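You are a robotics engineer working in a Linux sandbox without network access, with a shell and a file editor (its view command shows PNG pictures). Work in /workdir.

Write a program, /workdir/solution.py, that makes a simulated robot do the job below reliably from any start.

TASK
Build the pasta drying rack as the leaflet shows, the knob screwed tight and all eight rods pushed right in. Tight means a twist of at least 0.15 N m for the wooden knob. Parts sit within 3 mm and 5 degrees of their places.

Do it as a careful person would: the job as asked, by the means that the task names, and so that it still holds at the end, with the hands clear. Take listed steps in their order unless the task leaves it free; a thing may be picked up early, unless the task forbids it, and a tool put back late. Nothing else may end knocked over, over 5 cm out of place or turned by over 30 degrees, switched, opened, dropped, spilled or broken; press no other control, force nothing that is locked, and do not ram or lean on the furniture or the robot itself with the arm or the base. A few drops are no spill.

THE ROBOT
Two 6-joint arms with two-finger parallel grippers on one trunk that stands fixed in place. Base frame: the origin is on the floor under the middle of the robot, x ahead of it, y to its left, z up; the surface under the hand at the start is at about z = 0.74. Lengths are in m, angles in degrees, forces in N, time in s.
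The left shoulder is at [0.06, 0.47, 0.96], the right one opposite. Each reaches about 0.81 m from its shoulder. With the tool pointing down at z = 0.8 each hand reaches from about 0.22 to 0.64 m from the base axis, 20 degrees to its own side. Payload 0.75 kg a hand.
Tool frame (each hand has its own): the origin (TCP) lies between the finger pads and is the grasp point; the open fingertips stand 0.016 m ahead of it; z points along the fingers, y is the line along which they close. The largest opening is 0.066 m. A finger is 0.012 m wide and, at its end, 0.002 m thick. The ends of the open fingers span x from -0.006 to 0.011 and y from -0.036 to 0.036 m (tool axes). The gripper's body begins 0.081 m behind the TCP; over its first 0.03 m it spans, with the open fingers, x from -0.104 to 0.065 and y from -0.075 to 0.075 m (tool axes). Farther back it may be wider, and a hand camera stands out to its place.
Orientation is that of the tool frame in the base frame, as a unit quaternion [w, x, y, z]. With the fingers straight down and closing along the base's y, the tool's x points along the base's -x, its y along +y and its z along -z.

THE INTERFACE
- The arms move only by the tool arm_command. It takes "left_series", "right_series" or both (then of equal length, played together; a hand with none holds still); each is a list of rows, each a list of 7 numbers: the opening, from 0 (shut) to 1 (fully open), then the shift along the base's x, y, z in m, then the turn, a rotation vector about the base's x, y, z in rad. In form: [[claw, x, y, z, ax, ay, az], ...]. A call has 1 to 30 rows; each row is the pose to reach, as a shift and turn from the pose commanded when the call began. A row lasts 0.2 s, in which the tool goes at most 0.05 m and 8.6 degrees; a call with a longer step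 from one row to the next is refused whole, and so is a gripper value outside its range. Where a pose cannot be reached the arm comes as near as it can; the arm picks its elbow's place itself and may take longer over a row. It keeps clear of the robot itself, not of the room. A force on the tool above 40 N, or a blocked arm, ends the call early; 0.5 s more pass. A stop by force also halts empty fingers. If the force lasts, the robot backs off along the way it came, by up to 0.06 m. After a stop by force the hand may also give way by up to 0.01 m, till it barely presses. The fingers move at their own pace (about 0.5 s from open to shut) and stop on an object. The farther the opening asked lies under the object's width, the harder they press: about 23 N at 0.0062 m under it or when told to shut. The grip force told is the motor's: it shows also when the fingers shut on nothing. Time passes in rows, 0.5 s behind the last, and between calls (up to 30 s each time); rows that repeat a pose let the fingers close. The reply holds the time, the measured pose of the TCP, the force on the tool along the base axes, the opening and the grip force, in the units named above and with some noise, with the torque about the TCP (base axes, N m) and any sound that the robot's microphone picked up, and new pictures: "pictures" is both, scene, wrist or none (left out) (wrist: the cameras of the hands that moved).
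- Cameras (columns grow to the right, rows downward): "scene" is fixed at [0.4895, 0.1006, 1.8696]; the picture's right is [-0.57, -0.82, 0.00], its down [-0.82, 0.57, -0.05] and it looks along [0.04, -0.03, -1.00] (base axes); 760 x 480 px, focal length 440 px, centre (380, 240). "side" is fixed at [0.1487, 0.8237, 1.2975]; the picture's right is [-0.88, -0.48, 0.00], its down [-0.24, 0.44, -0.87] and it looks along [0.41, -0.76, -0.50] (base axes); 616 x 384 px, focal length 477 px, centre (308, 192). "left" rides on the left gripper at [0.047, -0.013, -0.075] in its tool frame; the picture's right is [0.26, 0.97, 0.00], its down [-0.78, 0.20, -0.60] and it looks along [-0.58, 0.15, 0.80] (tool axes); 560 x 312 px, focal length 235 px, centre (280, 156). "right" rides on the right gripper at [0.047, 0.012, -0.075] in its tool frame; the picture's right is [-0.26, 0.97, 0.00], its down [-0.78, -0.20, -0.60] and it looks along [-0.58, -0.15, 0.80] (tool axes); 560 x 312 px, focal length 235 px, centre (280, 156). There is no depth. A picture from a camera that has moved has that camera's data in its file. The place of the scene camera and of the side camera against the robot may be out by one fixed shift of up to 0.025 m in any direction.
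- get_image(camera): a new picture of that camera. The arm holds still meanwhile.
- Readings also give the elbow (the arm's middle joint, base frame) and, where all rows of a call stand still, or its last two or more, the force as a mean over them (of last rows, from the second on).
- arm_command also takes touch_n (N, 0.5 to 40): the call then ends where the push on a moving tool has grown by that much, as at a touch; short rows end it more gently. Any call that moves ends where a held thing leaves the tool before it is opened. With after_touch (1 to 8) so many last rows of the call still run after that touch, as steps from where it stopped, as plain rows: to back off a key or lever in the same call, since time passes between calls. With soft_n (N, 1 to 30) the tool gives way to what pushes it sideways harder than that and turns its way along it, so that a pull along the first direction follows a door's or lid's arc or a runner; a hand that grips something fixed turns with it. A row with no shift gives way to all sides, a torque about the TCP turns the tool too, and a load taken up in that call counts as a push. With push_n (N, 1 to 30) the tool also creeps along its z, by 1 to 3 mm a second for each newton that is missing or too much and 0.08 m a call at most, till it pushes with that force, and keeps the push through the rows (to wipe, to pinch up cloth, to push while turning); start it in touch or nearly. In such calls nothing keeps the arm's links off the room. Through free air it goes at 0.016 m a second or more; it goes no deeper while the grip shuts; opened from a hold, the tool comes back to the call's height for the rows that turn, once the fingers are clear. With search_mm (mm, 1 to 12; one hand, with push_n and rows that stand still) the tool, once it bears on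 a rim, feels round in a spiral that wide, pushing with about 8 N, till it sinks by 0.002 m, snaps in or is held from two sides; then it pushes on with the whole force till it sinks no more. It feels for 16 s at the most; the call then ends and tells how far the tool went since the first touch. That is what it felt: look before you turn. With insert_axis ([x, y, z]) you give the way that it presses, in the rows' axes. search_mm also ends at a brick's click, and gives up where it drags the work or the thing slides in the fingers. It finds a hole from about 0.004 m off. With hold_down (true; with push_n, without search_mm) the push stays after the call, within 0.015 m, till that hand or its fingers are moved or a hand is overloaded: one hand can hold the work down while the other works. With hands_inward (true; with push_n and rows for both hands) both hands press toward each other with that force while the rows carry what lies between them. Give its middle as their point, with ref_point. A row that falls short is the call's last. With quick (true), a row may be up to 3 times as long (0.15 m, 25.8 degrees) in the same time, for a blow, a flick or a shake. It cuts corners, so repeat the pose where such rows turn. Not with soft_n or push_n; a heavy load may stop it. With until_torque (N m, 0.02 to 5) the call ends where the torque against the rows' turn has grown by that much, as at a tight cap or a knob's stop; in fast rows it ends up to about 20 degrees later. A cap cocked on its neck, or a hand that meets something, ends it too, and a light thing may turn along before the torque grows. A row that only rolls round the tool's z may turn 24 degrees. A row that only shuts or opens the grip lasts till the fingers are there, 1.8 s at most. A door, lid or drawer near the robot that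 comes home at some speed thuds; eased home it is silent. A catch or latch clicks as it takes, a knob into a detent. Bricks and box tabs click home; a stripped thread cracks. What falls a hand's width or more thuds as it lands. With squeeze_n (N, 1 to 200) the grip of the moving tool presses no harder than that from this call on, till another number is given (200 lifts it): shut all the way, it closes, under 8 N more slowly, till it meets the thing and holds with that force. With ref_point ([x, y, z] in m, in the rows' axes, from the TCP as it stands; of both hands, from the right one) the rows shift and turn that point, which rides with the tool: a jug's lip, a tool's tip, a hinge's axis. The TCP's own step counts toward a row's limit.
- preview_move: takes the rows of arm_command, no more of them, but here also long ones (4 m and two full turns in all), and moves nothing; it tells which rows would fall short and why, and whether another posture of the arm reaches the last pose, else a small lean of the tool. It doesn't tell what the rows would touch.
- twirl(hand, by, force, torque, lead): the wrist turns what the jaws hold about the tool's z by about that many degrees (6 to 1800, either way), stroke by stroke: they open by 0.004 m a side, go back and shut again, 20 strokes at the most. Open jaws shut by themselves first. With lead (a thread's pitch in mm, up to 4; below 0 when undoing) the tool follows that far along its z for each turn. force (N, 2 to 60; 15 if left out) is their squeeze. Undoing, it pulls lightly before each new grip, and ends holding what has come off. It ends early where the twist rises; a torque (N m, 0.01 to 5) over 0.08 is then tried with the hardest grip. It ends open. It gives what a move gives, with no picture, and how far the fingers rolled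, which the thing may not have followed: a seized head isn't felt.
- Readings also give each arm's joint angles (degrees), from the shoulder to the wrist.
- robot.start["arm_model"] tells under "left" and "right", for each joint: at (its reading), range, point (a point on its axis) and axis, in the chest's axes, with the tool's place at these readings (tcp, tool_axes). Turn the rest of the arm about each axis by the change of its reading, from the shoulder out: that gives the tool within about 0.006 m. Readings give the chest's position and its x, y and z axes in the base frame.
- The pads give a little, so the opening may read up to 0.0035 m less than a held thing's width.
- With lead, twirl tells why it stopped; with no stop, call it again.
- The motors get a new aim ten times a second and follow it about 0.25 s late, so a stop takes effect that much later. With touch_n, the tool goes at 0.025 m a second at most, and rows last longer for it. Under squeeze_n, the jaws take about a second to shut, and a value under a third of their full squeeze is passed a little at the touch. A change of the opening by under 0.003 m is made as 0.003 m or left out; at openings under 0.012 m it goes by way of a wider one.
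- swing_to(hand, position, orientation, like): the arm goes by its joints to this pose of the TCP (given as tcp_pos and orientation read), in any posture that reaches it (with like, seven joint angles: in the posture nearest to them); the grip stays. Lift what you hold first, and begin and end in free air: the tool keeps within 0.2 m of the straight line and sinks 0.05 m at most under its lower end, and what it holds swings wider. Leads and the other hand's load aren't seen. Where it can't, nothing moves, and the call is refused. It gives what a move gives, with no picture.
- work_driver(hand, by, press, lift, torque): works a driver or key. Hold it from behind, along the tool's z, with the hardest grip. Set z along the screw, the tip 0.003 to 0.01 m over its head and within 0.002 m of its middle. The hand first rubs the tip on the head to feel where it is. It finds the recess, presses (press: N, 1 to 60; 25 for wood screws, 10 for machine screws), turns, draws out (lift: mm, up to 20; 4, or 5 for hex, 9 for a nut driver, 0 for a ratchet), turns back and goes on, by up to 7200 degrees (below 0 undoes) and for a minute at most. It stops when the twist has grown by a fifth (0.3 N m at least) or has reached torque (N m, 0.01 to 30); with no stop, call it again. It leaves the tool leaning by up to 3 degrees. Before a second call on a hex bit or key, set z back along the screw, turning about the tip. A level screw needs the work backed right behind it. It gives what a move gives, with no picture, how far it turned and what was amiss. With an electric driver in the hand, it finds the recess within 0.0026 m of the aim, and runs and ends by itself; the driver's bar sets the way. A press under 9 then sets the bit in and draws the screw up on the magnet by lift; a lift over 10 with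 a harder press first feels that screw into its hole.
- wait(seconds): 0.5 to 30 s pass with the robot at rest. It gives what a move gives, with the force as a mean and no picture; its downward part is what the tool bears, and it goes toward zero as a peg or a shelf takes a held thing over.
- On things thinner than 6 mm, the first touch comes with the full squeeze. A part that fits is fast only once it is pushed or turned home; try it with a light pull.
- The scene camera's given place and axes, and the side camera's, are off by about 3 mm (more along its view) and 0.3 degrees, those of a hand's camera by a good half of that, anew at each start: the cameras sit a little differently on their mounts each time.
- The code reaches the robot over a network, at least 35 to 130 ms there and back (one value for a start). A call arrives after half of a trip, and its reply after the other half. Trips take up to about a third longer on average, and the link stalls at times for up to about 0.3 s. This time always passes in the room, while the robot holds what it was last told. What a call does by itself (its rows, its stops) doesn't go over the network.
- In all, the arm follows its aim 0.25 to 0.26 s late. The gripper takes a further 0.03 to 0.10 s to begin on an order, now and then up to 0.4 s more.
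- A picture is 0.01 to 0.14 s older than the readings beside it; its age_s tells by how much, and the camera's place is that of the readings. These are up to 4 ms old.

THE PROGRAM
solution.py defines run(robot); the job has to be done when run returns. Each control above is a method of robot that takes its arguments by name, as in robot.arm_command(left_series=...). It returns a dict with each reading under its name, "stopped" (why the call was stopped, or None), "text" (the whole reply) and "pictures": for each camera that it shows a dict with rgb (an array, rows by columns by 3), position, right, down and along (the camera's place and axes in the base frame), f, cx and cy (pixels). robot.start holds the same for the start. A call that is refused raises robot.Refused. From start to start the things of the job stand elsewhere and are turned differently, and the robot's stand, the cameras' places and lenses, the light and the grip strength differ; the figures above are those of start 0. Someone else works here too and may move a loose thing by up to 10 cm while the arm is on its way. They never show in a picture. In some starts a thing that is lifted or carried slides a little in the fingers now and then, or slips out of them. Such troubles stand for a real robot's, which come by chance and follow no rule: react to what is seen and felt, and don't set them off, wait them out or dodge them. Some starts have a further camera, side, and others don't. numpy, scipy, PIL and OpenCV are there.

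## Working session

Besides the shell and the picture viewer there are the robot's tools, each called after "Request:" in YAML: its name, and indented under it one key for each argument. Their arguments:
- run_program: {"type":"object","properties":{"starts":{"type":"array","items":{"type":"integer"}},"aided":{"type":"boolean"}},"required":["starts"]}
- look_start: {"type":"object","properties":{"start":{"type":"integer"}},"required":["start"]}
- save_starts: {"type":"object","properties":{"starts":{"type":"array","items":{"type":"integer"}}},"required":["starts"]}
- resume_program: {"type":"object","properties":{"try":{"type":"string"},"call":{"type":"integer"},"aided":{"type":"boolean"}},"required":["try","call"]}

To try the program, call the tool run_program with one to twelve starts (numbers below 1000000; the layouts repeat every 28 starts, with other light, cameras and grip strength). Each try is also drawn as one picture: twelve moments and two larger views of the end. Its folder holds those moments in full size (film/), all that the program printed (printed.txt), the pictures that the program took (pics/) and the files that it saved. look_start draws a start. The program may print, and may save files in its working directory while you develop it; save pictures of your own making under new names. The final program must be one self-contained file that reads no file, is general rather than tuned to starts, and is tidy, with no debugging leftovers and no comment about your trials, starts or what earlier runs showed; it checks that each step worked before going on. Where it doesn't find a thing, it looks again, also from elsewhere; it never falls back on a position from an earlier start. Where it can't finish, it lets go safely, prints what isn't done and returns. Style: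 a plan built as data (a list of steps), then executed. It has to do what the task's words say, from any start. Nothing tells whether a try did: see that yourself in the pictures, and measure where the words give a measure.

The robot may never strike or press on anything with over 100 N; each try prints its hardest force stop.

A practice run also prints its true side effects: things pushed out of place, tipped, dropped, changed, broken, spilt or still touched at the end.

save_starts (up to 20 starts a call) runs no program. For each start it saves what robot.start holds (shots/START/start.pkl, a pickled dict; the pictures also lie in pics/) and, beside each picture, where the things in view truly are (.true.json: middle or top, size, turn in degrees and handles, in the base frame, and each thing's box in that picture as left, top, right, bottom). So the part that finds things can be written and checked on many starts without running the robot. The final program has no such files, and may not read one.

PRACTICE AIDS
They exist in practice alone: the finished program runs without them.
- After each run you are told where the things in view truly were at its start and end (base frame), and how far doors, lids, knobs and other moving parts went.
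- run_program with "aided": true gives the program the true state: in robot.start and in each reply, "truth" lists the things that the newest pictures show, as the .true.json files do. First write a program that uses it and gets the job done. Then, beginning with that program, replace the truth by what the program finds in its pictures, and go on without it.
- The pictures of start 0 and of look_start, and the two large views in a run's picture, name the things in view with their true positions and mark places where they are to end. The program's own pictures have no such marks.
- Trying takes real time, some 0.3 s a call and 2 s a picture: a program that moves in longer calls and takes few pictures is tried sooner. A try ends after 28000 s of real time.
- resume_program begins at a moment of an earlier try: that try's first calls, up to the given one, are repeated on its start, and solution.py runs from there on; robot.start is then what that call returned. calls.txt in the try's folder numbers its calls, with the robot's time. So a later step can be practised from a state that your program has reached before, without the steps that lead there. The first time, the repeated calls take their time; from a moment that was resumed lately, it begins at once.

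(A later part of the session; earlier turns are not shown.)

```bash
cd /workdir; cat dev/src/60_hands.py
```

```text
# ---------------------------------------------------------------- choosing grasps and postures

WIDTHS = {"post": 2 * POST_HALF, "pale hub": 2 * HUB_HALF, "dark hub": 2 * HUB_HALF, "spacer": 2 * SPACER_HALF,
          "knob": 0.032, "rod": 2 * ROD_RADIUS}
GRIP_POINTS = {"post": (0.08, 0.115, 0.148), "pale hub": (HUB_HEIGHT / 2,), "dark hub": (HUB_HEIGHT / 2,),
               "spacer": (SPACER_HEIGHT / 2,), "knob": (0.021,), "rod": (-0.025, 0.0, 0.025)}
STRETCHES = {"post": [(0, 0, 0), (3, 9, 0), (3, -9, 0), (6, 18, 0), (6, -18, 0)],
             "spacer": [(0, 0, 0), (3, 15, 0), (3, -15, 0)],
             "pale hub": [(0, 0, 0), (1, 0, 0.011), (3, 0, 0.021)], "dark hub": [(0, 0, 0), (1, 0, 0.011), (3, 0, 0.021)]}
HOOKING = {"foot": (FOOT_HEIGHT - 0.009, 10, 13), "pale hub": (HUB_HEIGHT - 0.006, 4, 3), "dark hub": (HUB_HEIGHT - 0.006, 4, 3)}
STAND_OFF = 0.055


def open_for(thing):
    return min(FULL_OPENING, WIDTHS[thing.kind] + (0.02 if thing.kind == "rod" else 0.035))


def backed(tool, distance):
    return tool.shifted(-distance * tool.R[:, 2])


def grasps(thing):
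    """Poses of the tool, in the thing's axes, that close the fingers level on it, each with a cost."""
    pose, axis = thing.pose, thing.pose.R[:, 2]
    if thing.kind not in ("rod", "knob"):
        across = [side * pose.R[:, i] for side in (1, -1) for i in (0, 1) if abs(pose.R[2, i]) < 0.5]
    elif abs(axis[2]) > 0.9:
        across = [rz(angle * DEG)[:, 0] for angle in range(0, 360, 15)]
    else:
        across = [side * unit(np.cross(UP, axis)) for side in (1, -1)]
    for square_on, height, tilt, (cost, twist, short) in itertools.product(
            across, GRIP_POINTS[thing.kind], np.arange(-90, 91, 5), STRETCHES.get(thing.kind, [(0, 0, 0)])):
        y = rz(twist * DEG) @ square_on
        ahead = unit(np.cross(y, UP))
        z = ahead * np.sin(tilt * DEG) - UP * np.cos(tilt * DEG)
        z = unit(z - y * (y @ z))
        tool = backed(Pose(pose((0, 0, height)) - short * np.sign(tilt) * ahead, np.c_[np.cross(y, z), y, z]), GRIP_DEPTH)
        floor = TABLE + (0.0075 if thing.kind == "rod" and pose.p[2] > TABLE + 0.013 else 0.0035)
        lowest = tool([(x, 0, 0.02) for x in (-0.006, 0.006)] + [(x, 0, 0.008) for x in (-0.012, 0.012)])[:, 2].min()
        if tilt % 10 == 0 or 30 < abs(tilt) < 60:
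            yield cost, pose.inv() @ tool.shifted(max(0, floor - lowest) * UP)


def squared(kind, place):
    """A thing's place in the tool once the closing fingers have centred it and turned it flat against them."""
    y = place.R[1]
    flat = unit(y * (1, 1, 0)) if kind in ("rod", "knob") else np.sign(y) * (np.abs(y) == np.abs(y).max())
    centre = place.local(GRIP_DEPTH * UP)[2] * UP
    R = place.R @ turn(np.cross(flat, y))
    return Pose(place(centre) * (1, 0, 1) - R @ centre, R)


def before(thing, tool, distance):
    """The tool that far from the thing on its way there, which is a steep way for what lies on the table."""
    away = -tool.R[:, 2]
    if thing.pose.p[2] < TABLE + 0.025:
        away = unit(away * (1, 1, 0) + UP * max(away[2], 1.7 * norm(away[:2])))
    return tool.shifted(distance * away)


def pick_tools(thing, grasp):
    """The tool's poses before, at and after the pick."""
    tool = thing.pose @ grasp
    return [before(thing, tool, STAND_OFF), tool] + [tool.shifted(0.05 * UP)] * (thing.carrier is None)


def hook_tool(arm, thing, point):
    """The steepest pose with the shut fingertips in the thing's hole when the thing is at the point; or None."""
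    for tilt in np.arange(0, 56, 2) * DEG:
        R = tool_axes(heading(point - arm.chain.shoulder), tilt)
        tool = Pose(point + HOOKING[thing.kind][0] * UP - R @ (0.007 * np.sin(tilt), 0, 0.021), R)
        if any(abs(q[3]) < 1 and q[2] > 42 * DEG and q[1] < 67 * DEG for q in arm.postures(tool)):
            return tool
    return None


class Joint:
    """Where a thing goes: its possible seats on a carrier, the mouth, the way in and how far it goes."""

    def __init__(self, carrier, seats, mouth, way, depth, tilt=None, witnesses=()):
        self.carrier, self.seats, self.depth, self.tilt = carrier, seats, depth, tilt
        self.mouth, self.way = np.array(mouth, float), np.array(way, float)
        self.witnesses = list(witnesses) or [carrier]
        self.level = abs(self.inward[2]) < 0.5

    @property
    def inward(self):
        return self.carrier.pose.R @ self.way

    def tool(self, seat, grasp, short=0.0):
        """The tool's pose when the thing is that far short of its seat."""
        return (self.carrier.pose @ seat @ grasp).shifted(-short * self.inward)

    def tools(self, seat, grasp):
        home = self.tool(seat, grasp)
        return [self.tool(seat, grasp, self.depth + 0.024), home, backed(home, 0.04)]

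    def tip(self, seat):
        """The point of the thing that goes in first, in its own axes."""
        return seat.local(self.mouth + self.depth * self.way)

    def misfit(self, thing, seat):
        """How far the thing is short of its seat, how far its tip is off to the side, and its slant."""
        wanted = self.carrier.pose @ seat
        miss = thing.pose(self.tip(seat)) - wanted(self.tip(seat))
        slant = rotvec(thing.pose.R @ wanted.R.T)
        if thing.kind in ("rod", "knob"):
            slant = np.cross(thing.pose.R[:, 2], wanted.R[:, 2])
        return -miss @ self.inward, norm(np.cross(miss, self.inward)), norm(slant)

    def dislike(self, tool):
        """How badly the hand's own camera sees the joint."""
        if self.level:
            x, _, z = tool.local(self.carrier.pose(self.mouth + self.depth * self.way))
            return min(3.0, ((np.arctan2(0.047 - x, z + 0.075) - 45 * DEG) / (20 * DEG)) ** 2)
        return 0.0 if self.tilt is None else ((np.arctan2(-tool.R[2, 0], -tool.R[2, 2]) - self.tilt) / (25 * DEG)) ** 2

    def bad_side(self, direction):
        """How badly the joint is seen from the direction."""
        return ((np.arcsin(-direction @ self.inward) - 20 * DEG) / (22 * DEG)) ** 2


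class Planner:
    """Chooses how to hold things and from where to watch; 'whim' varies the choice after a mishap."""

    def __init__(self, world):
        self.world, self.whim, self.random = world, 0.0, np.random.default_rng(2)

    def chance(self):
        return self.whim * self.random.random()

    def seat(self, space, joint, grasp, limit=40.0, least=0.0015):
        """The cheapest (cost, seat, joint angles) for a thing held like this; or None."""
        best = None
        for seat in joint.seats:
            tools = joint.tools(seat, grasp)
            dislike = joint.dislike(tools[1]) + self.chance()
            rated = dislike < limit and space.rate(tools, least, limit - dislike)
            if rated:
                limit = rated[0] + dislike
                best = limit, seat, rated[1]
        return best

    def grasp(self, thing, joint, arms, limit=25.0):
        """The cheapest (cost, arm, grasp) that suits the pick and, if one is given, the joint; or None."""
        best = None
        for arm in arms:
            space = self.world.space(arm, [thing], open_for(thing), other_at=[])
            picks = [(cost, space.rate(pick_tools(thing, grasp), limit=limit - cost), grasp) for cost, grasp in grasps(thing)]
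            picks = [(cost + rated[0] + self.chance(), grasp) for cost, rated, grasp in picks if rated]
            for cost, grasp in sorted(picks, key=lambda pick: pick[0]):
                held = squared(thing.kind, grasp.inv()).inv()
                seated = cost < limit and (self.seat(space, joint, held, limit - cost) if joint else [0.0])
                if seated:
                    limit = cost + seated[0]
                    best = limit, arm, grasp
        return best

    def grasp_at(self, thing, place, *conditions):
        """The cheapest grasp if the thing lay at the place."""
        was = thing.carrier, thing.place
        thing.carrier, thing.place = None, place
        choice = self.grasp(thing, *conditions)
        thing.carrier, thing.place = was
        return choice

    def drag(self, thing, points, ignore=()):
        """The arm that can slide the thing through the points, and its joint angles above the first; or None."""
        for arm in sorted(self.world.arms.values(), key=lambda arm: max(norm(point - arm.chain.shoulder) for point in points)):
            tools = [hook_tool(arm, thing, point) for point in points]
            if all(tools):
                tools = [before(thing, tools[0], 0.07), *tools, before(thing, tools[-1], 0.07)]
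                rated = self.world.space(arm, [thing, *ignore], 0.0, other_at=[]).rate(tools, 0.004)
                if rated:
                    return arm, rated[1][0]
        return None

    def vantage(self, watcher, joint, shown, other_at):
        """Joint angles from which the watcher's camera sees the (shape, pose) pairs round the joint; or None."""
        world, point, other = self.world, joint.carrier.pose(joint.mouth), self.world.other(watcher)
        space = world.space(watcher, opening=FULL_OPENING, other_at=other_at)
        solids = arm_boxes(other, other_at[0], other.opening) + [
            box for thing in world.things.values() if not thing.arm for box in placed(thing.pose, thing.shape.solids)]
        mount, choices = world.mounts[watcher.name], []
        for azimuth, tilt, roll, distance in itertools.product(range(-90, 91, 18), range(0, 61, 15), (0, 50, -50),
                                                               (0.06, 0.1, 0.15, 0.21)):
            R = tool_axes(heading(point - watcher.chain.shoulder) + azimuth * DEG, tilt * DEG, roll * DEG)
            tool = Pose(point - R @ (0.01 - 0.45 * distance, 0, distance), R)
            cost = joint.bad_side(unit(tool(mount.p) - point)) + (distance / 0.12) ** 2 + (roll / 100) ** 2
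            choices.append((cost + self.chance(), tool))
        best, limit = None, 30.0
        for cost, tool in sorted(choices, key=lambda choice: choice[0]):
            rated = cost < limit and space.rate([tool], 0.02, limit - cost)
            if rated:
                eye = tool(mount.p)
                for shape, pose in shown:
                    points = pose(shape.outline(pose.local(eye), 0.02)[0])
                    points = points[np.linalg.norm(points - point, axis=1) < 0.06]
                    cost += 6 * (hidden(eye, points, solids).mean() if len(points) else 1)
                if cost + rated[0] < limit:
                    best, limit = rated[1][0], cost + rated[0]
        note("vantage", watcher.name, round(float(limit), 1))
        return best

    def free_places(self, thing, near, shunned=()):
        """Places on the table with room round them for the thing, the nearest to the point first."""
        world, resting = self.world, restings(thing.kind)[0]
        boxes = stacked(list(shunned) + FURNITURE[1:] + [box for other in world.things.values() if other is not thing
                                                         and not other.arm for box in placed(other.pose, other.shape.bulk)])
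        low, high = sorted(rest.pose.p[1] for rest in world.all("rest"))
        places = [Pose((x, y, TABLE), rz(self.random.uniform(-np.pi, np.pi))) @ resting
                  for x in np.arange(0.28, 0.66, 0.025) for y in np.arange(low - 0.15, high + 0.15, 0.025)]
        rooms = [gaps_between(stacked(placed(place, thing.shape.bulk)), boxes).min() for place in places]
        return sorted((place for place, room in zip(places, rooms) if room > 0.055), key=lambda place: norm(place.p - near))
```

```bash
cd /workdir; cat dev/src/65_join.py
```

```text
# ---------------------------------------------------------------- taking things and putting them together

ALIGNED = 0.0008
SEATED = 0.0016


class Hands:
    """Picking, putting down and joining, each under the cameras' eyes."""

    def __init__(self, world):
        self.world, self.planner = world, Planner(world)

    def holds(self, arm, thing):
        return abs(arm.opening - WIDTHS[thing.kind] + 0.001) < 0.004

    def take(self, arm, thing, grasp):
        """Closes the fingers on the thing."""
        world = self.world
        arm.set_opening(open_for(thing))
        if not world.space(arm, [thing]).rate(pick_tools(thing, grasp), 0):
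            world.park(world.other(arm))
        beside = [rod for rod in world.all("rod") if thing.kind == "rod" and rod is not thing and not rod.missing
                  and rod.carrier is thing.carrier and norm(rod.pose.p - thing.pose.p) < 0.15]
        for back in (STAND_OFF, 0.028, 0):
            rated = world.space(arm, [thing]).rate(pick_tools(thing, grasp), -0.003)
            if not rated:
                raise Trouble(f"the fingers have no room at the {thing.name}")
            if back == STAND_OFF:
                world.travel(arm, rated[1][0])
            else:
                arm.settle(before(thing, thing.pose @ grasp, back), 0.003 if back else 0.0013, tries=2 if back else 3)
            if not world.see([world.look(arm.name)], [thing], beside, (1.5, 4) if back else (0.7,)) and back == STAND_OFF:
                thing.missing = thing.carrier is None
                raise Trouble(f"the {thing.name} is not where it was")
        if abs(arm.pose.local((thing.pose @ grasp).p)[1]) > 0.0018:
            arm.settle(thing.pose @ grasp, 0.0013, tries=2)
        arm.set_opening(0)
        note("closed", thing.name, round(arm.opening * 1e3, 1), arm.read("gripper_force"), arm.pose.local((thing.pose @ grasp).p) * 1e3, truth_of(world, thing.name))
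        if not self.holds(arm, thing):
            arm.set_opening(open_for(thing))
            raise Trouble(f"the fingers did not close on the {thing.name}")
        thing.hand_over(arm)
        thing.place = squared(thing.kind, thing.place)

    def pick(self, arm, thing, grasp):
        self.take(arm, thing, grasp)
        arm.glide(arm.target.shifted(0.05 * UP), 0.006)
        self.world.see([self.world.look(arm.name)], [thing])

    def let_go(self, arm, thing, carrier=None, seat=None):
        arm.set_opening(open_for(thing))
        thing.hand_over(carrier, seat)
        arm.glide(backed(arm.target, 0.042), 0.008)

    def put_down(self, arm, thing, near, shunned=(), suits=lambda place: True):
        """Sets the held thing on a free place of the table."""
        world, grasp, table = self.world, thing.place.inv(), Thing("foot", Pose())
        space = world.space(arm, [thing], open_for(thing), other_at=[])
        for place in self.planner.free_places(thing, near, shunned)[:150]:
            seats = [Pose(place.p, rz(angle * DEG) @ place.R) for angle in range(0, 360, 45) if thing.kind not in ("post", "rod") or angle == 0]
            joint = Joint(table, [seat @ flip for seat in seats for flip in symmetries(thing.kind)], place.p, -UP, 0.01)
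            seated = self.planner.seat(space, joint, grasp, 6, 0.0005)
            if seated and suits(seated[1]):
                world.travel(arm, seated[2][0])
                arm.glide(joint.tool(seated[1], grasp, 0.002), 0.005)
                arm.press(arm.target, -3 * UP)
                self.let_go(arm, thing)
                thing.place, thing.tumbled = seated[1], thing.kind in ("post", "rod")
                return
        raise Trouble(f"there is no place to put the {thing.name} down")

    def drag(self, thing, points, arm, first):
        """Slides a thing through the points, with the shut fingertips in its hole."""
        world, (_, down, pull) = self.world, HOOKING[thing.kind]
        world.park(world.other(arm))
        arm.set_opening(FULL_OPENING)
        world.travel(arm, first)
        if not world.see([world.look(arm.name)], [thing], wides=(2, 5)) or level_distance(thing.pose.p, points[0]) > 0.015:
            thing.missing = True
            raise Trouble(f"the {thing.name} is not where it was")
        arm.set_opening(0)
        tool = hook_tool(arm, thing, thing.pose.p) or hook_tool(arm, thing, points[0])
        arm.settle(tool.shifted(0.018 * UP), 0.001, -UP)
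        arm.press(tool)
        try:
            arm.press(tool, -down * UP)
            for last, point in zip(points, points[1:]):
                arm.press(hook_tool(arm, thing, point), pull * unit(point - last) - down * UP, 0.005)
                note("dragged", point, (arm.pose.p - arm.target.p) * 1e3, truth_of(world, thing.name))
        finally:
            thing.place = Pose(arm.pose((0, 0, 0.019)) * (1, 1, 0) + thing.pose.p[2] * UP, thing.pose.R)
            arm.press(arm.pose)
            arm.glide(before(thing, arm.pose, 0.07))
            arm.set_opening(FULL_OPENING)
        thing.missing = not world.see([world.look(arm.name)], [thing], wides=(5, 15))
        if thing.missing:
            raise Trouble(f"the {thing.name} did not come along")

    def draw_near(self, thing):
        """Slides a hub that is too far off to be gripped to where it can be."""
        world, planner, pose = self.world, self.planner, thing.pose
        others = stacked([box for other in world.things.values() if other is not thing for box in placed(other.pose, other.shape.bulk)])
        room = min(0.018, gaps_between(stacked(placed(pose, thing.shape.bulk)), others).min() - 0.003)
        for length, angle, arm in itertools.product((0.06, 0.09, 0.13), (0, 20, -20, 40, -40, 60, -60), world.arms.values()):
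            way = rz(angle * DEG) @ unit((arm.chain.shoulder - pose.p) * (1, 1, 0))
            points = np.linspace(pose.p, pose.p + length * way, 4)
            swept = stacked([box for point in points[1:] for box in placed(Pose(point, pose.R), thing.shape.bulk)])
            how = gaps_between(swept, others).min() > room and planner.drag(thing, points)
            if how and planner.grasp_at(thing, Pose(points[-1], pose.R), None, [arm], 3.0):
                return self.drag(thing, points, *how)
        raise Trouble(f"the {thing.name} is out of reach")

    def shift(self, thing, near, shunned=(), suits=lambda place: True):
        """Moves a loose thing to another place on the table."""
        choice = self.planner.grasp(thing, None, self.world.arms.values())
        if choice:
            self.pick(choice[1], thing, choice[2])
            self.put_down(choice[1], thing, near, shunned, suits)
        elif thing.kind in HOOKING:
            self.draw_near(thing)
        else:
            raise Trouble(f"the {thing.name} is out of reach")

    def watch(self, arm, thing, joint, wides=(1.0, 4.0), both=True):
        """Updates the thing and its joint from the hands' cameras; tells whether both were seen."""
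        world = self.world
        views = [world.look(each.name) for each in (arm, world.other(arm))[:2 if both else 1]]
        return world.see(views, [thing, joint.witnesses[0]], joint.witnesses[1:], wides)

    def post_watcher(self, arm, joint, shown, other_at):
        """Sends the other hand to where its camera sees the joint while the arm takes these postures."""
        world, watcher = self.world, self.world.other(arm)
        watcher.set_opening(FULL_OPENING)
        q = self.planner.vantage(watcher, joint, shown + [(joint.witnesses[0].shape, joint.witnesses[0].pose)], other_at + [arm.aim])
        world.park(watcher) if q is None else world.travel(watcher, q)

    def present(self, arm, thing, joint):
        """Brings the held thing near its joint, and the other hand to watch; gives its seat."""
        world, grasp = self.world, thing.place.inv()
        seated = self.planner.seat(world.space(arm, [thing], open_for(thing), other_at=[]), joint, grasp, least=-0.003)
        if not seated:
            self.put_down(arm, thing, thing.pose.p)
            raise Trouble(f"the {thing.name} has to be held in another way")
        _, seat, chain = seated
        near = joint.tool(seat, grasp, joint.depth + 0.004)
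        self.post_watcher(arm, joint, [(thing.shape, near @ thing.place)], [arm.solve(near, chain[0]), *chain])
        world.travel(arm, chain[0])
        return seat

    def align(self, arm, thing, joint, seat):
        """Brings the held thing's tip to just before the mouth."""
        for look in range(4):
            if not self.watch(arm, thing, joint, (1, 4, 9)):
                raise Trouble(f"the {thing.name} and its place are not both to be seen")
            short, aside, slant = joint.misfit(thing, seat)
            note("misfit", round((short - joint.depth) * 1e3, 1), round(aside * 1e3, 1), round(slant / DEG, 1))
            if short < joint.depth + 0.008 and aside < ALIGNED * (1 + look / 4) and slant < 1.2 * DEG:
                return
            gap = 0.004 if aside < 0.008 and slant < 4 * DEG else 0.02
            arm.settle(joint.tool(seat, thing.place.inv(), joint.depth + gap), 0.0006, joint.inward, thing.place(joint.tip(seat)))

    def enter(self, arm, thing, joint, seat):
        """Feeds the thing a little way in, feeling round if it bears on the rim; tells whether it went in."""
        reach, inward = min(joint.depth, 0.011 if joint.level else 0.008), joint.inward
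        aim, mouth = joint.tool(seat, thing.place.inv(), joint.depth - reach), joint.carrier.pose(joint.mouth)
        arm.press(aim, pace=0.002)
        for step in range(1, 3 if joint.level else 7):
            seen = not joint.level or self.watch(arm, thing, joint, (2.0, 4.0))
            short, aside, slant = joint.misfit(thing, seat)
            note("enter", step, seen, round((short - joint.depth) * 1e3, 1), round(aside * 1e3, 1), round(slant / DEG, 1), truth_of(self.world, thing.name))
            if seen and short < joint.depth - min(0.004, 0.5 * reach) and aside < 0.004:
                return True
            side = 0.001 * (step > 1) * turn(inward * step * 2.4) @ unit(np.cross(inward, (0.3, 0.2, 0.1)))
            twist = turn(inward * (2, -2, 0)[step % 3] * DEG)
            arm.press(Pose(mouth + twist @ (aim.p - mouth) + side, twist @ aim.R), (1 if joint.level else 3) * inward, 0.002)
        return False

    def push_home(self, arm, thing, joint, seat):
        """Pushes the entered thing to the end of its way."""
        if joint.level:
            for extra in (0.003, 0.003, 0.004):
                short = joint.misfit(thing, seat)[0]
                arm.press(arm.target.shifted((np.clip(short, 0, joint.depth) + extra) * joint.inward), pace=0.002)
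                self.watch(arm, thing, joint, (2.0, 4.0))
                note("pushed", np.array(joint.misfit(thing, seat)) * (1e3, 1e3, 1 / DEG), truth_of(self.world, thing.name), truth_of(self.world, "post"))
                if joint.misfit(thing, seat)[0] < 0.001 or short - joint.misfit(thing, seat)[0] < 0.0005:
                    return
        else:
            home = joint.tool(seat, thing.place.inv())
            arm.press(home)
            for force, twist in ((5, 0), (9, 1.5), (13, -1.5)):
                arm.press(Pose(R=rz(twist * DEG)).shifted(thing.pose.p) @ home.shifted(-thing.pose.p), force * joint.inward)
                note("pushed", force, np.array(joint.misfit(thing, seat)) * (1e3, 1e3, 1 / DEG), truth_of(self.world, thing.name))
                if joint.misfit(thing, seat)[0] < SEATED or thing.kind == "knob":
                    break
            arm.press(arm.pose)

    def insert(self, arm, thing, joint):
        seat = self.present(arm, thing, joint)
        for _ in range(4):
            self.align(arm, thing, joint, seat)
            try:
                if self.enter(arm, thing, joint, seat):
                    self.push_home(arm, thing, joint, seat)
                    break
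            except Trouble:
                if not self.holds(arm, thing):
                    break
            arm.press(arm.target.shifted((joint.misfit(thing, seat)[0] - joint.depth - 0.018) * joint.inward))
        else:
            raise Trouble(f"the {thing.name} does not go in")
        self.let_go(arm, thing, joint.carrier, seat)
        thing.place = seat

    def shortfall(self, thing, joint, arm=None):
        """How far the joined thing is short of its seat, seen from where the hands are or from elsewhere; or None."""
        world = self.world
        for watcher in ([None] if arm else []) + sorted(world.arms.values(), key=lambda each: norm(each.chain.shoulder - thing.pose.p)):
            if watcher:
                arm = world.other(watcher)
                world.park(arm)
                self.post_watcher(arm, joint, [(thing.shape, thing.pose)], [arm.aim])
            if self.watch(watcher or arm, thing, joint, (2.0, 6.0), both=not watcher):
                note("shortfall", thing.name, np.array(joint.misfit(thing, thing.seat)) * (1e3, 1e3, 1 / DEG), truth_of(world, thing.name))
                return joint.misfit(thing, thing.seat)[0]
        return None

    def reseat(self, thing, joint):
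        """Takes hold of a joined thing again and pushes it home."""
        choice = self.planner.grasp(thing, None, self.world.arms.values())
        if not choice:
            raise Trouble(f"the {thing.name} cannot be reached to push it home")
        (_, arm, grasp), seat = choice, thing.seat
        chain = self.world.space(arm, [thing], open_for(thing), other_at=[]).rate(pick_tools(thing, grasp))[1]
        self.post_watcher(arm, joint, [(thing.shape, thing.pose)], chain[::-1])
        self.take(arm, thing, grasp)
        try:
            self.push_home(arm, thing, joint, seat)
        finally:
            self.let_go(arm, thing, joint.carrier, seat)
        return arm

    def confirm(self, thing, joint, arm=None):
        """Makes sure that the joined thing is there and home."""
        for _ in range(3):
            short = self.shortfall(thing, joint, arm)
            if short is None:
                thing.hand_over(None)
                thing.missing = True
                raise Trouble(f"the {thing.name} is not in its place")
            if short < (0.004 if thing.kind == "knob" else SEATED):
                return
            arm = self.reseat(thing, joint)
        raise Trouble(f"the {thing.name} does not go right home")

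    def fetch(self, things, joint, arms):
        """Picks up one of the things in a grasp that suits the joint, after moving it to a better place if need be."""
        planner = self.planner
        for _ in range(3):
            for thing, tried in itertools.product(things, (arms, self.world.arms.values())):
                choice = planner.grasp(thing, joint, tried, 12.0)
                if choice:
                    note("fetch", thing.name, round(float(choice[0]), 1), choice[1].name, choice[2].p * 1e3, round(180 - (thing.pose @ choice[2]).lean / DEG))
                    self.pick(choice[1], thing, choice[2])
                    return thing
            thing = things[planner.random.integers(min(len(things), 2))]
            note("shift", thing.name)
            self.shift(thing, joint.carrier.pose.p * (1, 0.5, 0) + (0.12, 0, TABLE),
                       suits=lambda place: planner.grasp_at(thing, place, joint, arms, 12.0))
        raise Trouble(f"the {thing.name} cannot be held in a way that suits its place")

    def join(self, things, joint, arms):
        """Puts one of the things into the joint, going on from wherever an earlier attempt got to."""
        thing = next((thing for thing in things if thing.carrier is not None), None) or self.fetch(things, joint, arms)
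        arm = thing.arm
        if arm:
            checkpoint(self.world, thing.name + " picked")
            self.insert(arm, thing, joint)
        self.confirm(thing, joint, arm)
```

```bash
cd /workdir; cat dev/src/70_rack.py dev/src/90_run.py; cat dev/full.py dev/mk.py
```

```text
# ---------------------------------------------------------------- the steps of the job

KNOB_REACH = 0.492
KNOB_LOOSE, KNOB_TIGHT = 0.246, 0.239
LEVELS = {"pale hub": POST_SHOULDER, "spacer": POST_SHOULDER + HUB_HEIGHT, "dark hub": POST_SHOULDER + HUB_HEIGHT + SPACER_HEIGHT}
TWIST_SOUGHT, TWIST_ENOUGH = 0.28, 0.21
SMALL_PARTS = ("pale hub", "dark hub", "spacer", "knob")


def symmetries(kind):
    """The poses, in its own axes, in which a part takes up the same room."""
    turns = [Pose(R=rz(angle * DEG)) for angle in range(0, 360, 30 if kind in ("rod", "knob") else 90)]
    if kind in ("post", "knob"):
        return turns
    flip = Pose((0, 0, 2 * GRIP_POINTS[kind][0] * (kind != "rod")), rx(np.pi))
    return turns + [each @ flip for each in turns]


class Rack:
    """What it takes to build the rack."""

    def __init__(self, world):
        self.world, self.hands, self.lookout = world, Hands(world), Lookout(world)

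    def survey(self):
        self.lookout.survey()

    def drags(self):
        """Ways (cost, points, small parts in the way, boxes swept) for the foot to come within the knob's reach."""
        world, foot = self.world, self.world.things["foot"]
        others = [thing for thing in world.things.values() if thing is not foot]
        boxes = [(thing, at, half) for thing in others for at, half in placed(thing.pose, thing.shape.bulk)]
        owners, boxes = np.array([box[0].name for box in boxes]), stacked([box[1:] for box in boxes])
        small, overhang = np.isin(owners, SMALL_PARTS), FOOT_HALF * np.abs(foot.pose.R[0, :2]).sum()
        for arm, radius, angle in itertools.product(world.arms.values(), (0.475, 0.45), range(36, 70, 3)):
            goal = arm.chain.shoulder * (1, 1, 0) + radius * rz(-np.sign(arm.chain.shoulder[1]) * angle * DEG)[:, 0] + TABLE * UP
            if goal[0] - overhang < 0.215:
                continue
            cost = ((level_distance(goal, world.other(arm).chain.shoulder) - 0.58) / 0.05) ** 2
            cost += sum((max(0, 0.3 - level_distance(goal, thing.pose.p)) / 0.06) ** 2 for thing in others if thing.kind in ("rest", "holder"))
            crowding = {thing.name for thing in others if thing.name in SMALL_PARTS and level_distance(goal, thing.pose.p) < 0.15}
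            aside = np.cross(UP, unit(goal - foot.pose.p))
            for bend, share in [(0, 0.5), *itertools.product((-0.1, -0.05, 0.05, 0.1), (0.15, 0.5, 0.85))]:
                corners = [foot.pose.p, foot.pose.p + share * (goal - foot.pose.p) + bend * aside, goal]
                points = np.vstack([np.linspace(a, b, 9)[1:] for a, b in zip(corners, corners[1:])])
                swept = [box for point in points for box in placed(Pose(point, foot.pose.R), foot.shape.bulk)]
                gaps = gaps_between(boxes, stacked(swept))
                now = gaps_between(boxes, stacked(placed(foot.pose, foot.shape.bulk)))
                close = gaps < np.minimum(0.022, now - 0.003)
                if not (close & ~small).any():
                    blockers = [thing for thing in others if thing.name in crowding | set(owners[close])]
                    yield cost + 5 * len(blockers) + 15 * abs(bend) + 3 * norm(goal - foot.pose.p), [corners[0], *points[3::4]], blockers, swept

    def bring_foot(self):
        """Slides the foot to where a hand can turn the knob from straight above."""
        world, foot, planner = self.world, self.world.things["foot"], self.hands.planner
        for _ in range(8):
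            self.lookout.review()
            if level_distance(foot.pose.p, world.nearest_arm(foot.pose.p).chain.shoulder) < KNOB_REACH:
                return
            for _, points, blockers, swept in sorted(self.drags(), key=lambda drag: drag[0] + planner.chance()):
                how = planner.drag(foot, points, blockers)
                if how:
                    break
            else:
                raise Trouble("the foot has no way to come within reach")
            note("drag", how[0].name, np.array(points)[:, :2].round(3).tolist(), [b.name for b in blockers])
            if blockers:
                self.hands.shift(blockers[0], blockers[0].pose.p, [(at, half + 0.02) for at, half in swept])
            else:
                self.hands.drag(foot, points, *how)
            for arm in world.arms.values():
                world.park(arm)
        raise Trouble("the foot does not come within reach")

    def joint(self, name):
        """Where the named part goes."""
        things = self.world.things
        post, stack = things["post"], [things[part] for part in reversed(LEVELS) if things[part].seat is not None]
        if name == "post":
            seats = [Pose((0, 0, FOOT_HEIGHT)) @ each for each in symmetries(name)]
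            return Joint(things["foot"], seats, (0, 0, FOOT_HEIGHT), -UP, TENON_LENGTH)
        if name == "knob":
            seats = [Pose((0, 0, KNOB_LOOSE)) @ each for each in symmetries(name)]
            return Joint(post, seats, (0, 0, STUD_TOP), -UP, STUD_TOP - KNOB_LOOSE, 10 * DEG, stack)
        seats = [Pose((0, 0, LEVELS[name]), rz(45 * DEG * (name == "dark hub"))) @ each for each in symmetries(name)]
        return Joint(post, seats, (0, 0, NECK_TOP), -UP, NECK_TOP - LEVELS[name], 40 * DEG,
                     [post] + [thing for thing in stack if thing.name != name])

    def fit_part(self, name):
        if self.world.things[name].carrier is None:
            self.lookout.review()
        self.hands.join([self.world.things[name]], self.joint(name), self.world.arms.values())

    def twist(self, arm):
        return abs(arm.read("moment")[2])

    def stroke(self, arm, end, snug):
        """Turns the held knob towards the wrist's end angle; gives the twists felt in small steps once it is snug."""
        twists, way = [], np.sign(end - arm.aim[5])
        while (end - arm.aim[5]) * way > 5 * DEG:
            if snug:
                arm.roll(arm.aim[5] + way * 4 * DEG, 4 * DEG)
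                twists.append(self.twist(arm))
                if max(twists) > TWIST_SOUGHT or len(twists) > 7 and min(twists[-6:]) > 0.14:
                    break
                snug = len(twists) < 6 or max(twists[-6:]) > 0.14
            else:
                stopped = arm.roll(arm.aim[5] + way * min(50 * DEG, (end - arm.aim[5]) * way), 8 * DEG, until_torque=0.1)
                snug = stopped or self.twist(arm) > 0.15
                note("turn", round(arm.aim[5] / DEG), stopped, self.twist(arm))
        return twists

    def tighten_knob(self):
        world, knob, joint = self.world, self.world.things["knob"], self.joint("knob")
        if knob.carrier is not joint.carrier:
            self.fit_part("knob")
        arm = world.nearest_arm(knob.pose.p)
        begin, end = arm.zero[5] + np.array([-150, 150]) * DEG * arm.chain.sense

        def grip(height=0.0):
            """The wrist wound back, with the fingers round the knob's rim."""
            point = joint.carrier.pose((0, 0, knob.place.p[2] + 0.029 + height))
            q = arm.solve(Pose(point, tool_axes(heading(point - arm.chain.shoulder), 0)), np.array([0, 0, 0, 0, 1.5, 0]))
            return np.r_[q[:5], begin]

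        arm.set_opening(0.048)
        self.hands.post_watcher(arm, joint, [(knob.shape, knob.pose)], [grip(), grip(0.03), np.r_[grip()[:5], 0], np.r_[grip()[:5], np.pi / 2]])
        world.travel(arm, grip(0.03))
        twists = []
        for stroke in range(16):
            if not self.hands.watch(arm, knob, joint, (1, 3)) and stroke == 0:
                raise Trouble("the knob is not to be seen on the post")
            arm.settle(arm.tool(grip()), 0.0012, tries=3)
            arm.set_opening(0)
            try:
                if not self.hands.holds(arm, knob):
                    raise Trouble("the fingers did not close on the knob")
                arm.press(arm.target, -2.5 * UP * (knob.place.p[2] > KNOB_LOOSE - 0.002))
                twists = self.stroke(arm, end, bool(twists) and twists[-1] > 0.14)
            finally:
                arm.set_opening(0.048)
            note("stroke", stroke, round(knob.place.p[2] * 1e3, 1), twists, truth_of(world, "knob"), truth_of(world, "foot"))
            knob.seat = Pose((0, 0, max(KNOB_TIGHT, knob.seat.p[2] - 0.0008)), knob.seat.R)
            arm.glide(arm.target.shifted(0.02 * UP))
            if max(twists, default=0) > TWIST_SOUGHT or len(twists) > 7 and np.median(twists[-4:]) > TWIST_ENOUGH:
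                self.hands.watch(arm, knob, joint, (1, 3))
                note("tight", knob.place.p * 1e3)
                if knob.place.p[2] > KNOB_TIGHT + 0.0028:
                    raise Trouble("the knob has seized before it is down")
                return
            arm.roll(begin, 20 * DEG)
        raise Trouble("the knob does not come tight")

    def rod_joint(self, hub, hole):
        mouth = rod_hole(hole)
        seats = [mouth @ Pose((0, 0, ROD_LENGTH / 2 - ROD_DEPTH)) @ each for each in symmetries("rod")]
        witnesses = [hub] + [self.world.things[name] for name in LEVELS if name != hub.name]
        return Joint(hub, seats, mouth.p, -mouth.R[:, 2], ROD_DEPTH, None, witnesses)

    def rod_in(self, hub, hole):
        return next((rod for rod in self.world.all("rod") if rod.carrier is hub
                     and unit(rod.seat.p[:2]) @ rod_hole(hole).R[:2, 2] > 0.9), None)

    def fit_rod(self, name, number):
        """Fills one hole of the hub; the two holes to the left are the left hand's, the others the right's."""
        world, hub = self.world, self.world.things[name]
        if hub.order is None:
            hub.order = sorted(range(4), key=lambda hole: -(hub.pose @ rod_hole(hole)).p[1])
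        rank = (0, 3, 1, 2)[number]
        hole, arm = hub.order[rank], world.arms[HANDS[rank // 2]]
        spare = [rod for rod in world.all("rod") if rod.seat is None and not rod.missing]
        spare.sort(key=lambda rod: (world.nearest_arm(rod.pose.p) is not arm, norm(rod.pose.p - hub.pose.p)))
        rod = self.rod_in(hub, hole)
        self.hands.join([rod] if rod else spare, self.rod_joint(hub, hole), [arm])

    def inspect(self):
        """Looks at the whole rack from above, and pushes home any rod that has worked loose."""
        world = self.world
        parts = [thing for thing in world.things.values() if thing.seat is not None]
        for _ in range(3):
            views = []
            for arm in world.arms.values():
                world.park(world.other(arm))
                shots = [world.sight(arm, world.things["dark hub"].pose.p, 0, tilt, 0, 0.17) for tilt in (20, 45)]
                views += [world.view(shot) for shot in shots if shot]
            fit = world.locate(views, parts, 2.0)
            doubted = []
            for thing, place in fit.places.items():
                thing.place = place
            for name, hole in itertools.product(("pale hub", "dark hub"), range(4)):
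                rod, joint = self.rod_in(world.things[name], hole), self.rod_joint(world.things[name], hole)
                note("inspect", rod.name, round(fit.match.get(rod.name, 0), 2), np.array(joint.misfit(rod, rod.seat)) * (1e3, 1e3, 1 / DEG))
                if fit.match.get(rod.name, 0) < 0.5 or joint.misfit(rod, rod.seat)[0] > SEATED:
                    doubted.append((rod, joint))
            for rod, joint in doubted:
                self.hands.confirm(rod, joint)
            if not doubted:
                break

    def recover(self):
        """After a mishap: frees the hands from whatever they are at, and finds what was dropped or moved."""
        world = self.world
        for arm in world.arms.values():
            arm.rest()
            for thing in world.held(arm):
                if not self.hands.holds(arm, thing):
                    thing.hand_over(None)
                    thing.missing = True
            if not world.held(arm):
                arm.set_opening(max(arm.opening, 0.03))
            space = world.space(arm)
            for step in (-0.05 * arm.target.R[:, 2], 0.05 * UP) if space.gap(arm.aim) < 0.01 else ():
                q = arm.chain.nearest(arm.target.shifted(step - arm.shift), arm.aim)
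                if q is not None and space.gap(q) > space.gap(arm.aim) and np.abs(q - arm.aim).max() < 0.6:
                    arm.glide(arm.tool(q), 0.006)
                    break
        for arm in world.arms.values():
            world.park(arm)
        self.lookout.review()

    def withdraw(self):
        """Puts down whatever is still held, and takes the hands clear."""
        for arm in self.world.arms.values():
            with contextlib.suppress(Trouble):
                for thing in self.world.held(arm):
                    self.hands.put_down(arm, thing, thing.pose.p)
            with contextlib.suppress(Trouble):
                self.world.park(arm)


# ---------------------------------------------------------------- the plan

PLAN = [
    ("find the parts", Rack.survey),
    ("bring the foot within reach", Rack.bring_foot),
    ("stand the post in the foot", Rack.fit_part, "post"),
    ("slide the pale hub onto the post", Rack.fit_part, "pale hub"),
    ("slide the spacer onto the post", Rack.fit_part, "spacer"),
    ("slide the dark hub onto the post", Rack.fit_part, "dark hub"),
    ("set the knob on the post", Rack.fit_part, "knob"),
    ("screw the knob tight", Rack.tighten_knob),
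    *[(f"push rod {number + 1} into the {hub}", Rack.fit_rod, hub, number)
      for hub in ("pale hub", "dark hub") for number in range(4)],
    ("check the rods", Rack.inspect),
]
ATTEMPTS = 7


def carry_out(rack, action, *arguments):
    """Does one step, with new attempts after mishaps; gives the last trouble if none of them worked."""
    trouble = None
    for attempt in range(ATTEMPTS):
        rack.hands.planner.whim = min(attempt, 3.0)
        try:
            if trouble and action is not Rack.survey:
                rack.recover()
            action(rack, *arguments)
            return None
        except Trouble as error:
            note("TROUBLE", error)
            trouble = error
    return trouble


def build(rack, plan):
    for index, (title, *step) in enumerate(plan):
        note("STEP", title, rack.world.link.reading["time_s"], round(time.process_time()))
        trouble = carry_out(rack, *step)
        if trouble:
            print(f"Stopped: {trouble}. Not done: " + "; ".join(title for title, *_ in plan[index:]) + ".")
            break
        checkpoint(rack.world, title)
    else:
        print("The rack is built.")
    rack.withdraw()


def run(robot):
    build(Rack(World(Link(robot))), PLAN)
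def experiment(W):
    done = [title for title, *_ in PLAN].index(RESUME['tag']) + 1 if RESUME and RESUME['tag'] in [t for t, *_ in PLAN] else FROM
    build(Rack(W), PLAN[done:UPTO])
FROM, UPTO = 0, None
ATTEMPTS = 4
# mk.py exp [run call] -> solution.py
import sys,glob,pickle
s=''.join(open(f).read() for f in sorted(glob.glob('/workdir/dev/src/*.py')) if '90_' not in f)+open('/workdir/dev/devlog.py').read()
if len(sys.argv)>2:
    S=pickle.load(open(sorted(glob.glob(f'/workdir/runs/{sys.argv[2]}*'))[0]+'/states.pkl','rb')); c=int(sys.argv[3])
    s+='RESUME = '+repr({**S[c],'call':c})+'\n'
s+=open(f'/workdir/dev/{sys.argv[1]}.py').read(); compile(s,'solution.py','exec'); open('/workdir/solution.py','w').write(s)
```

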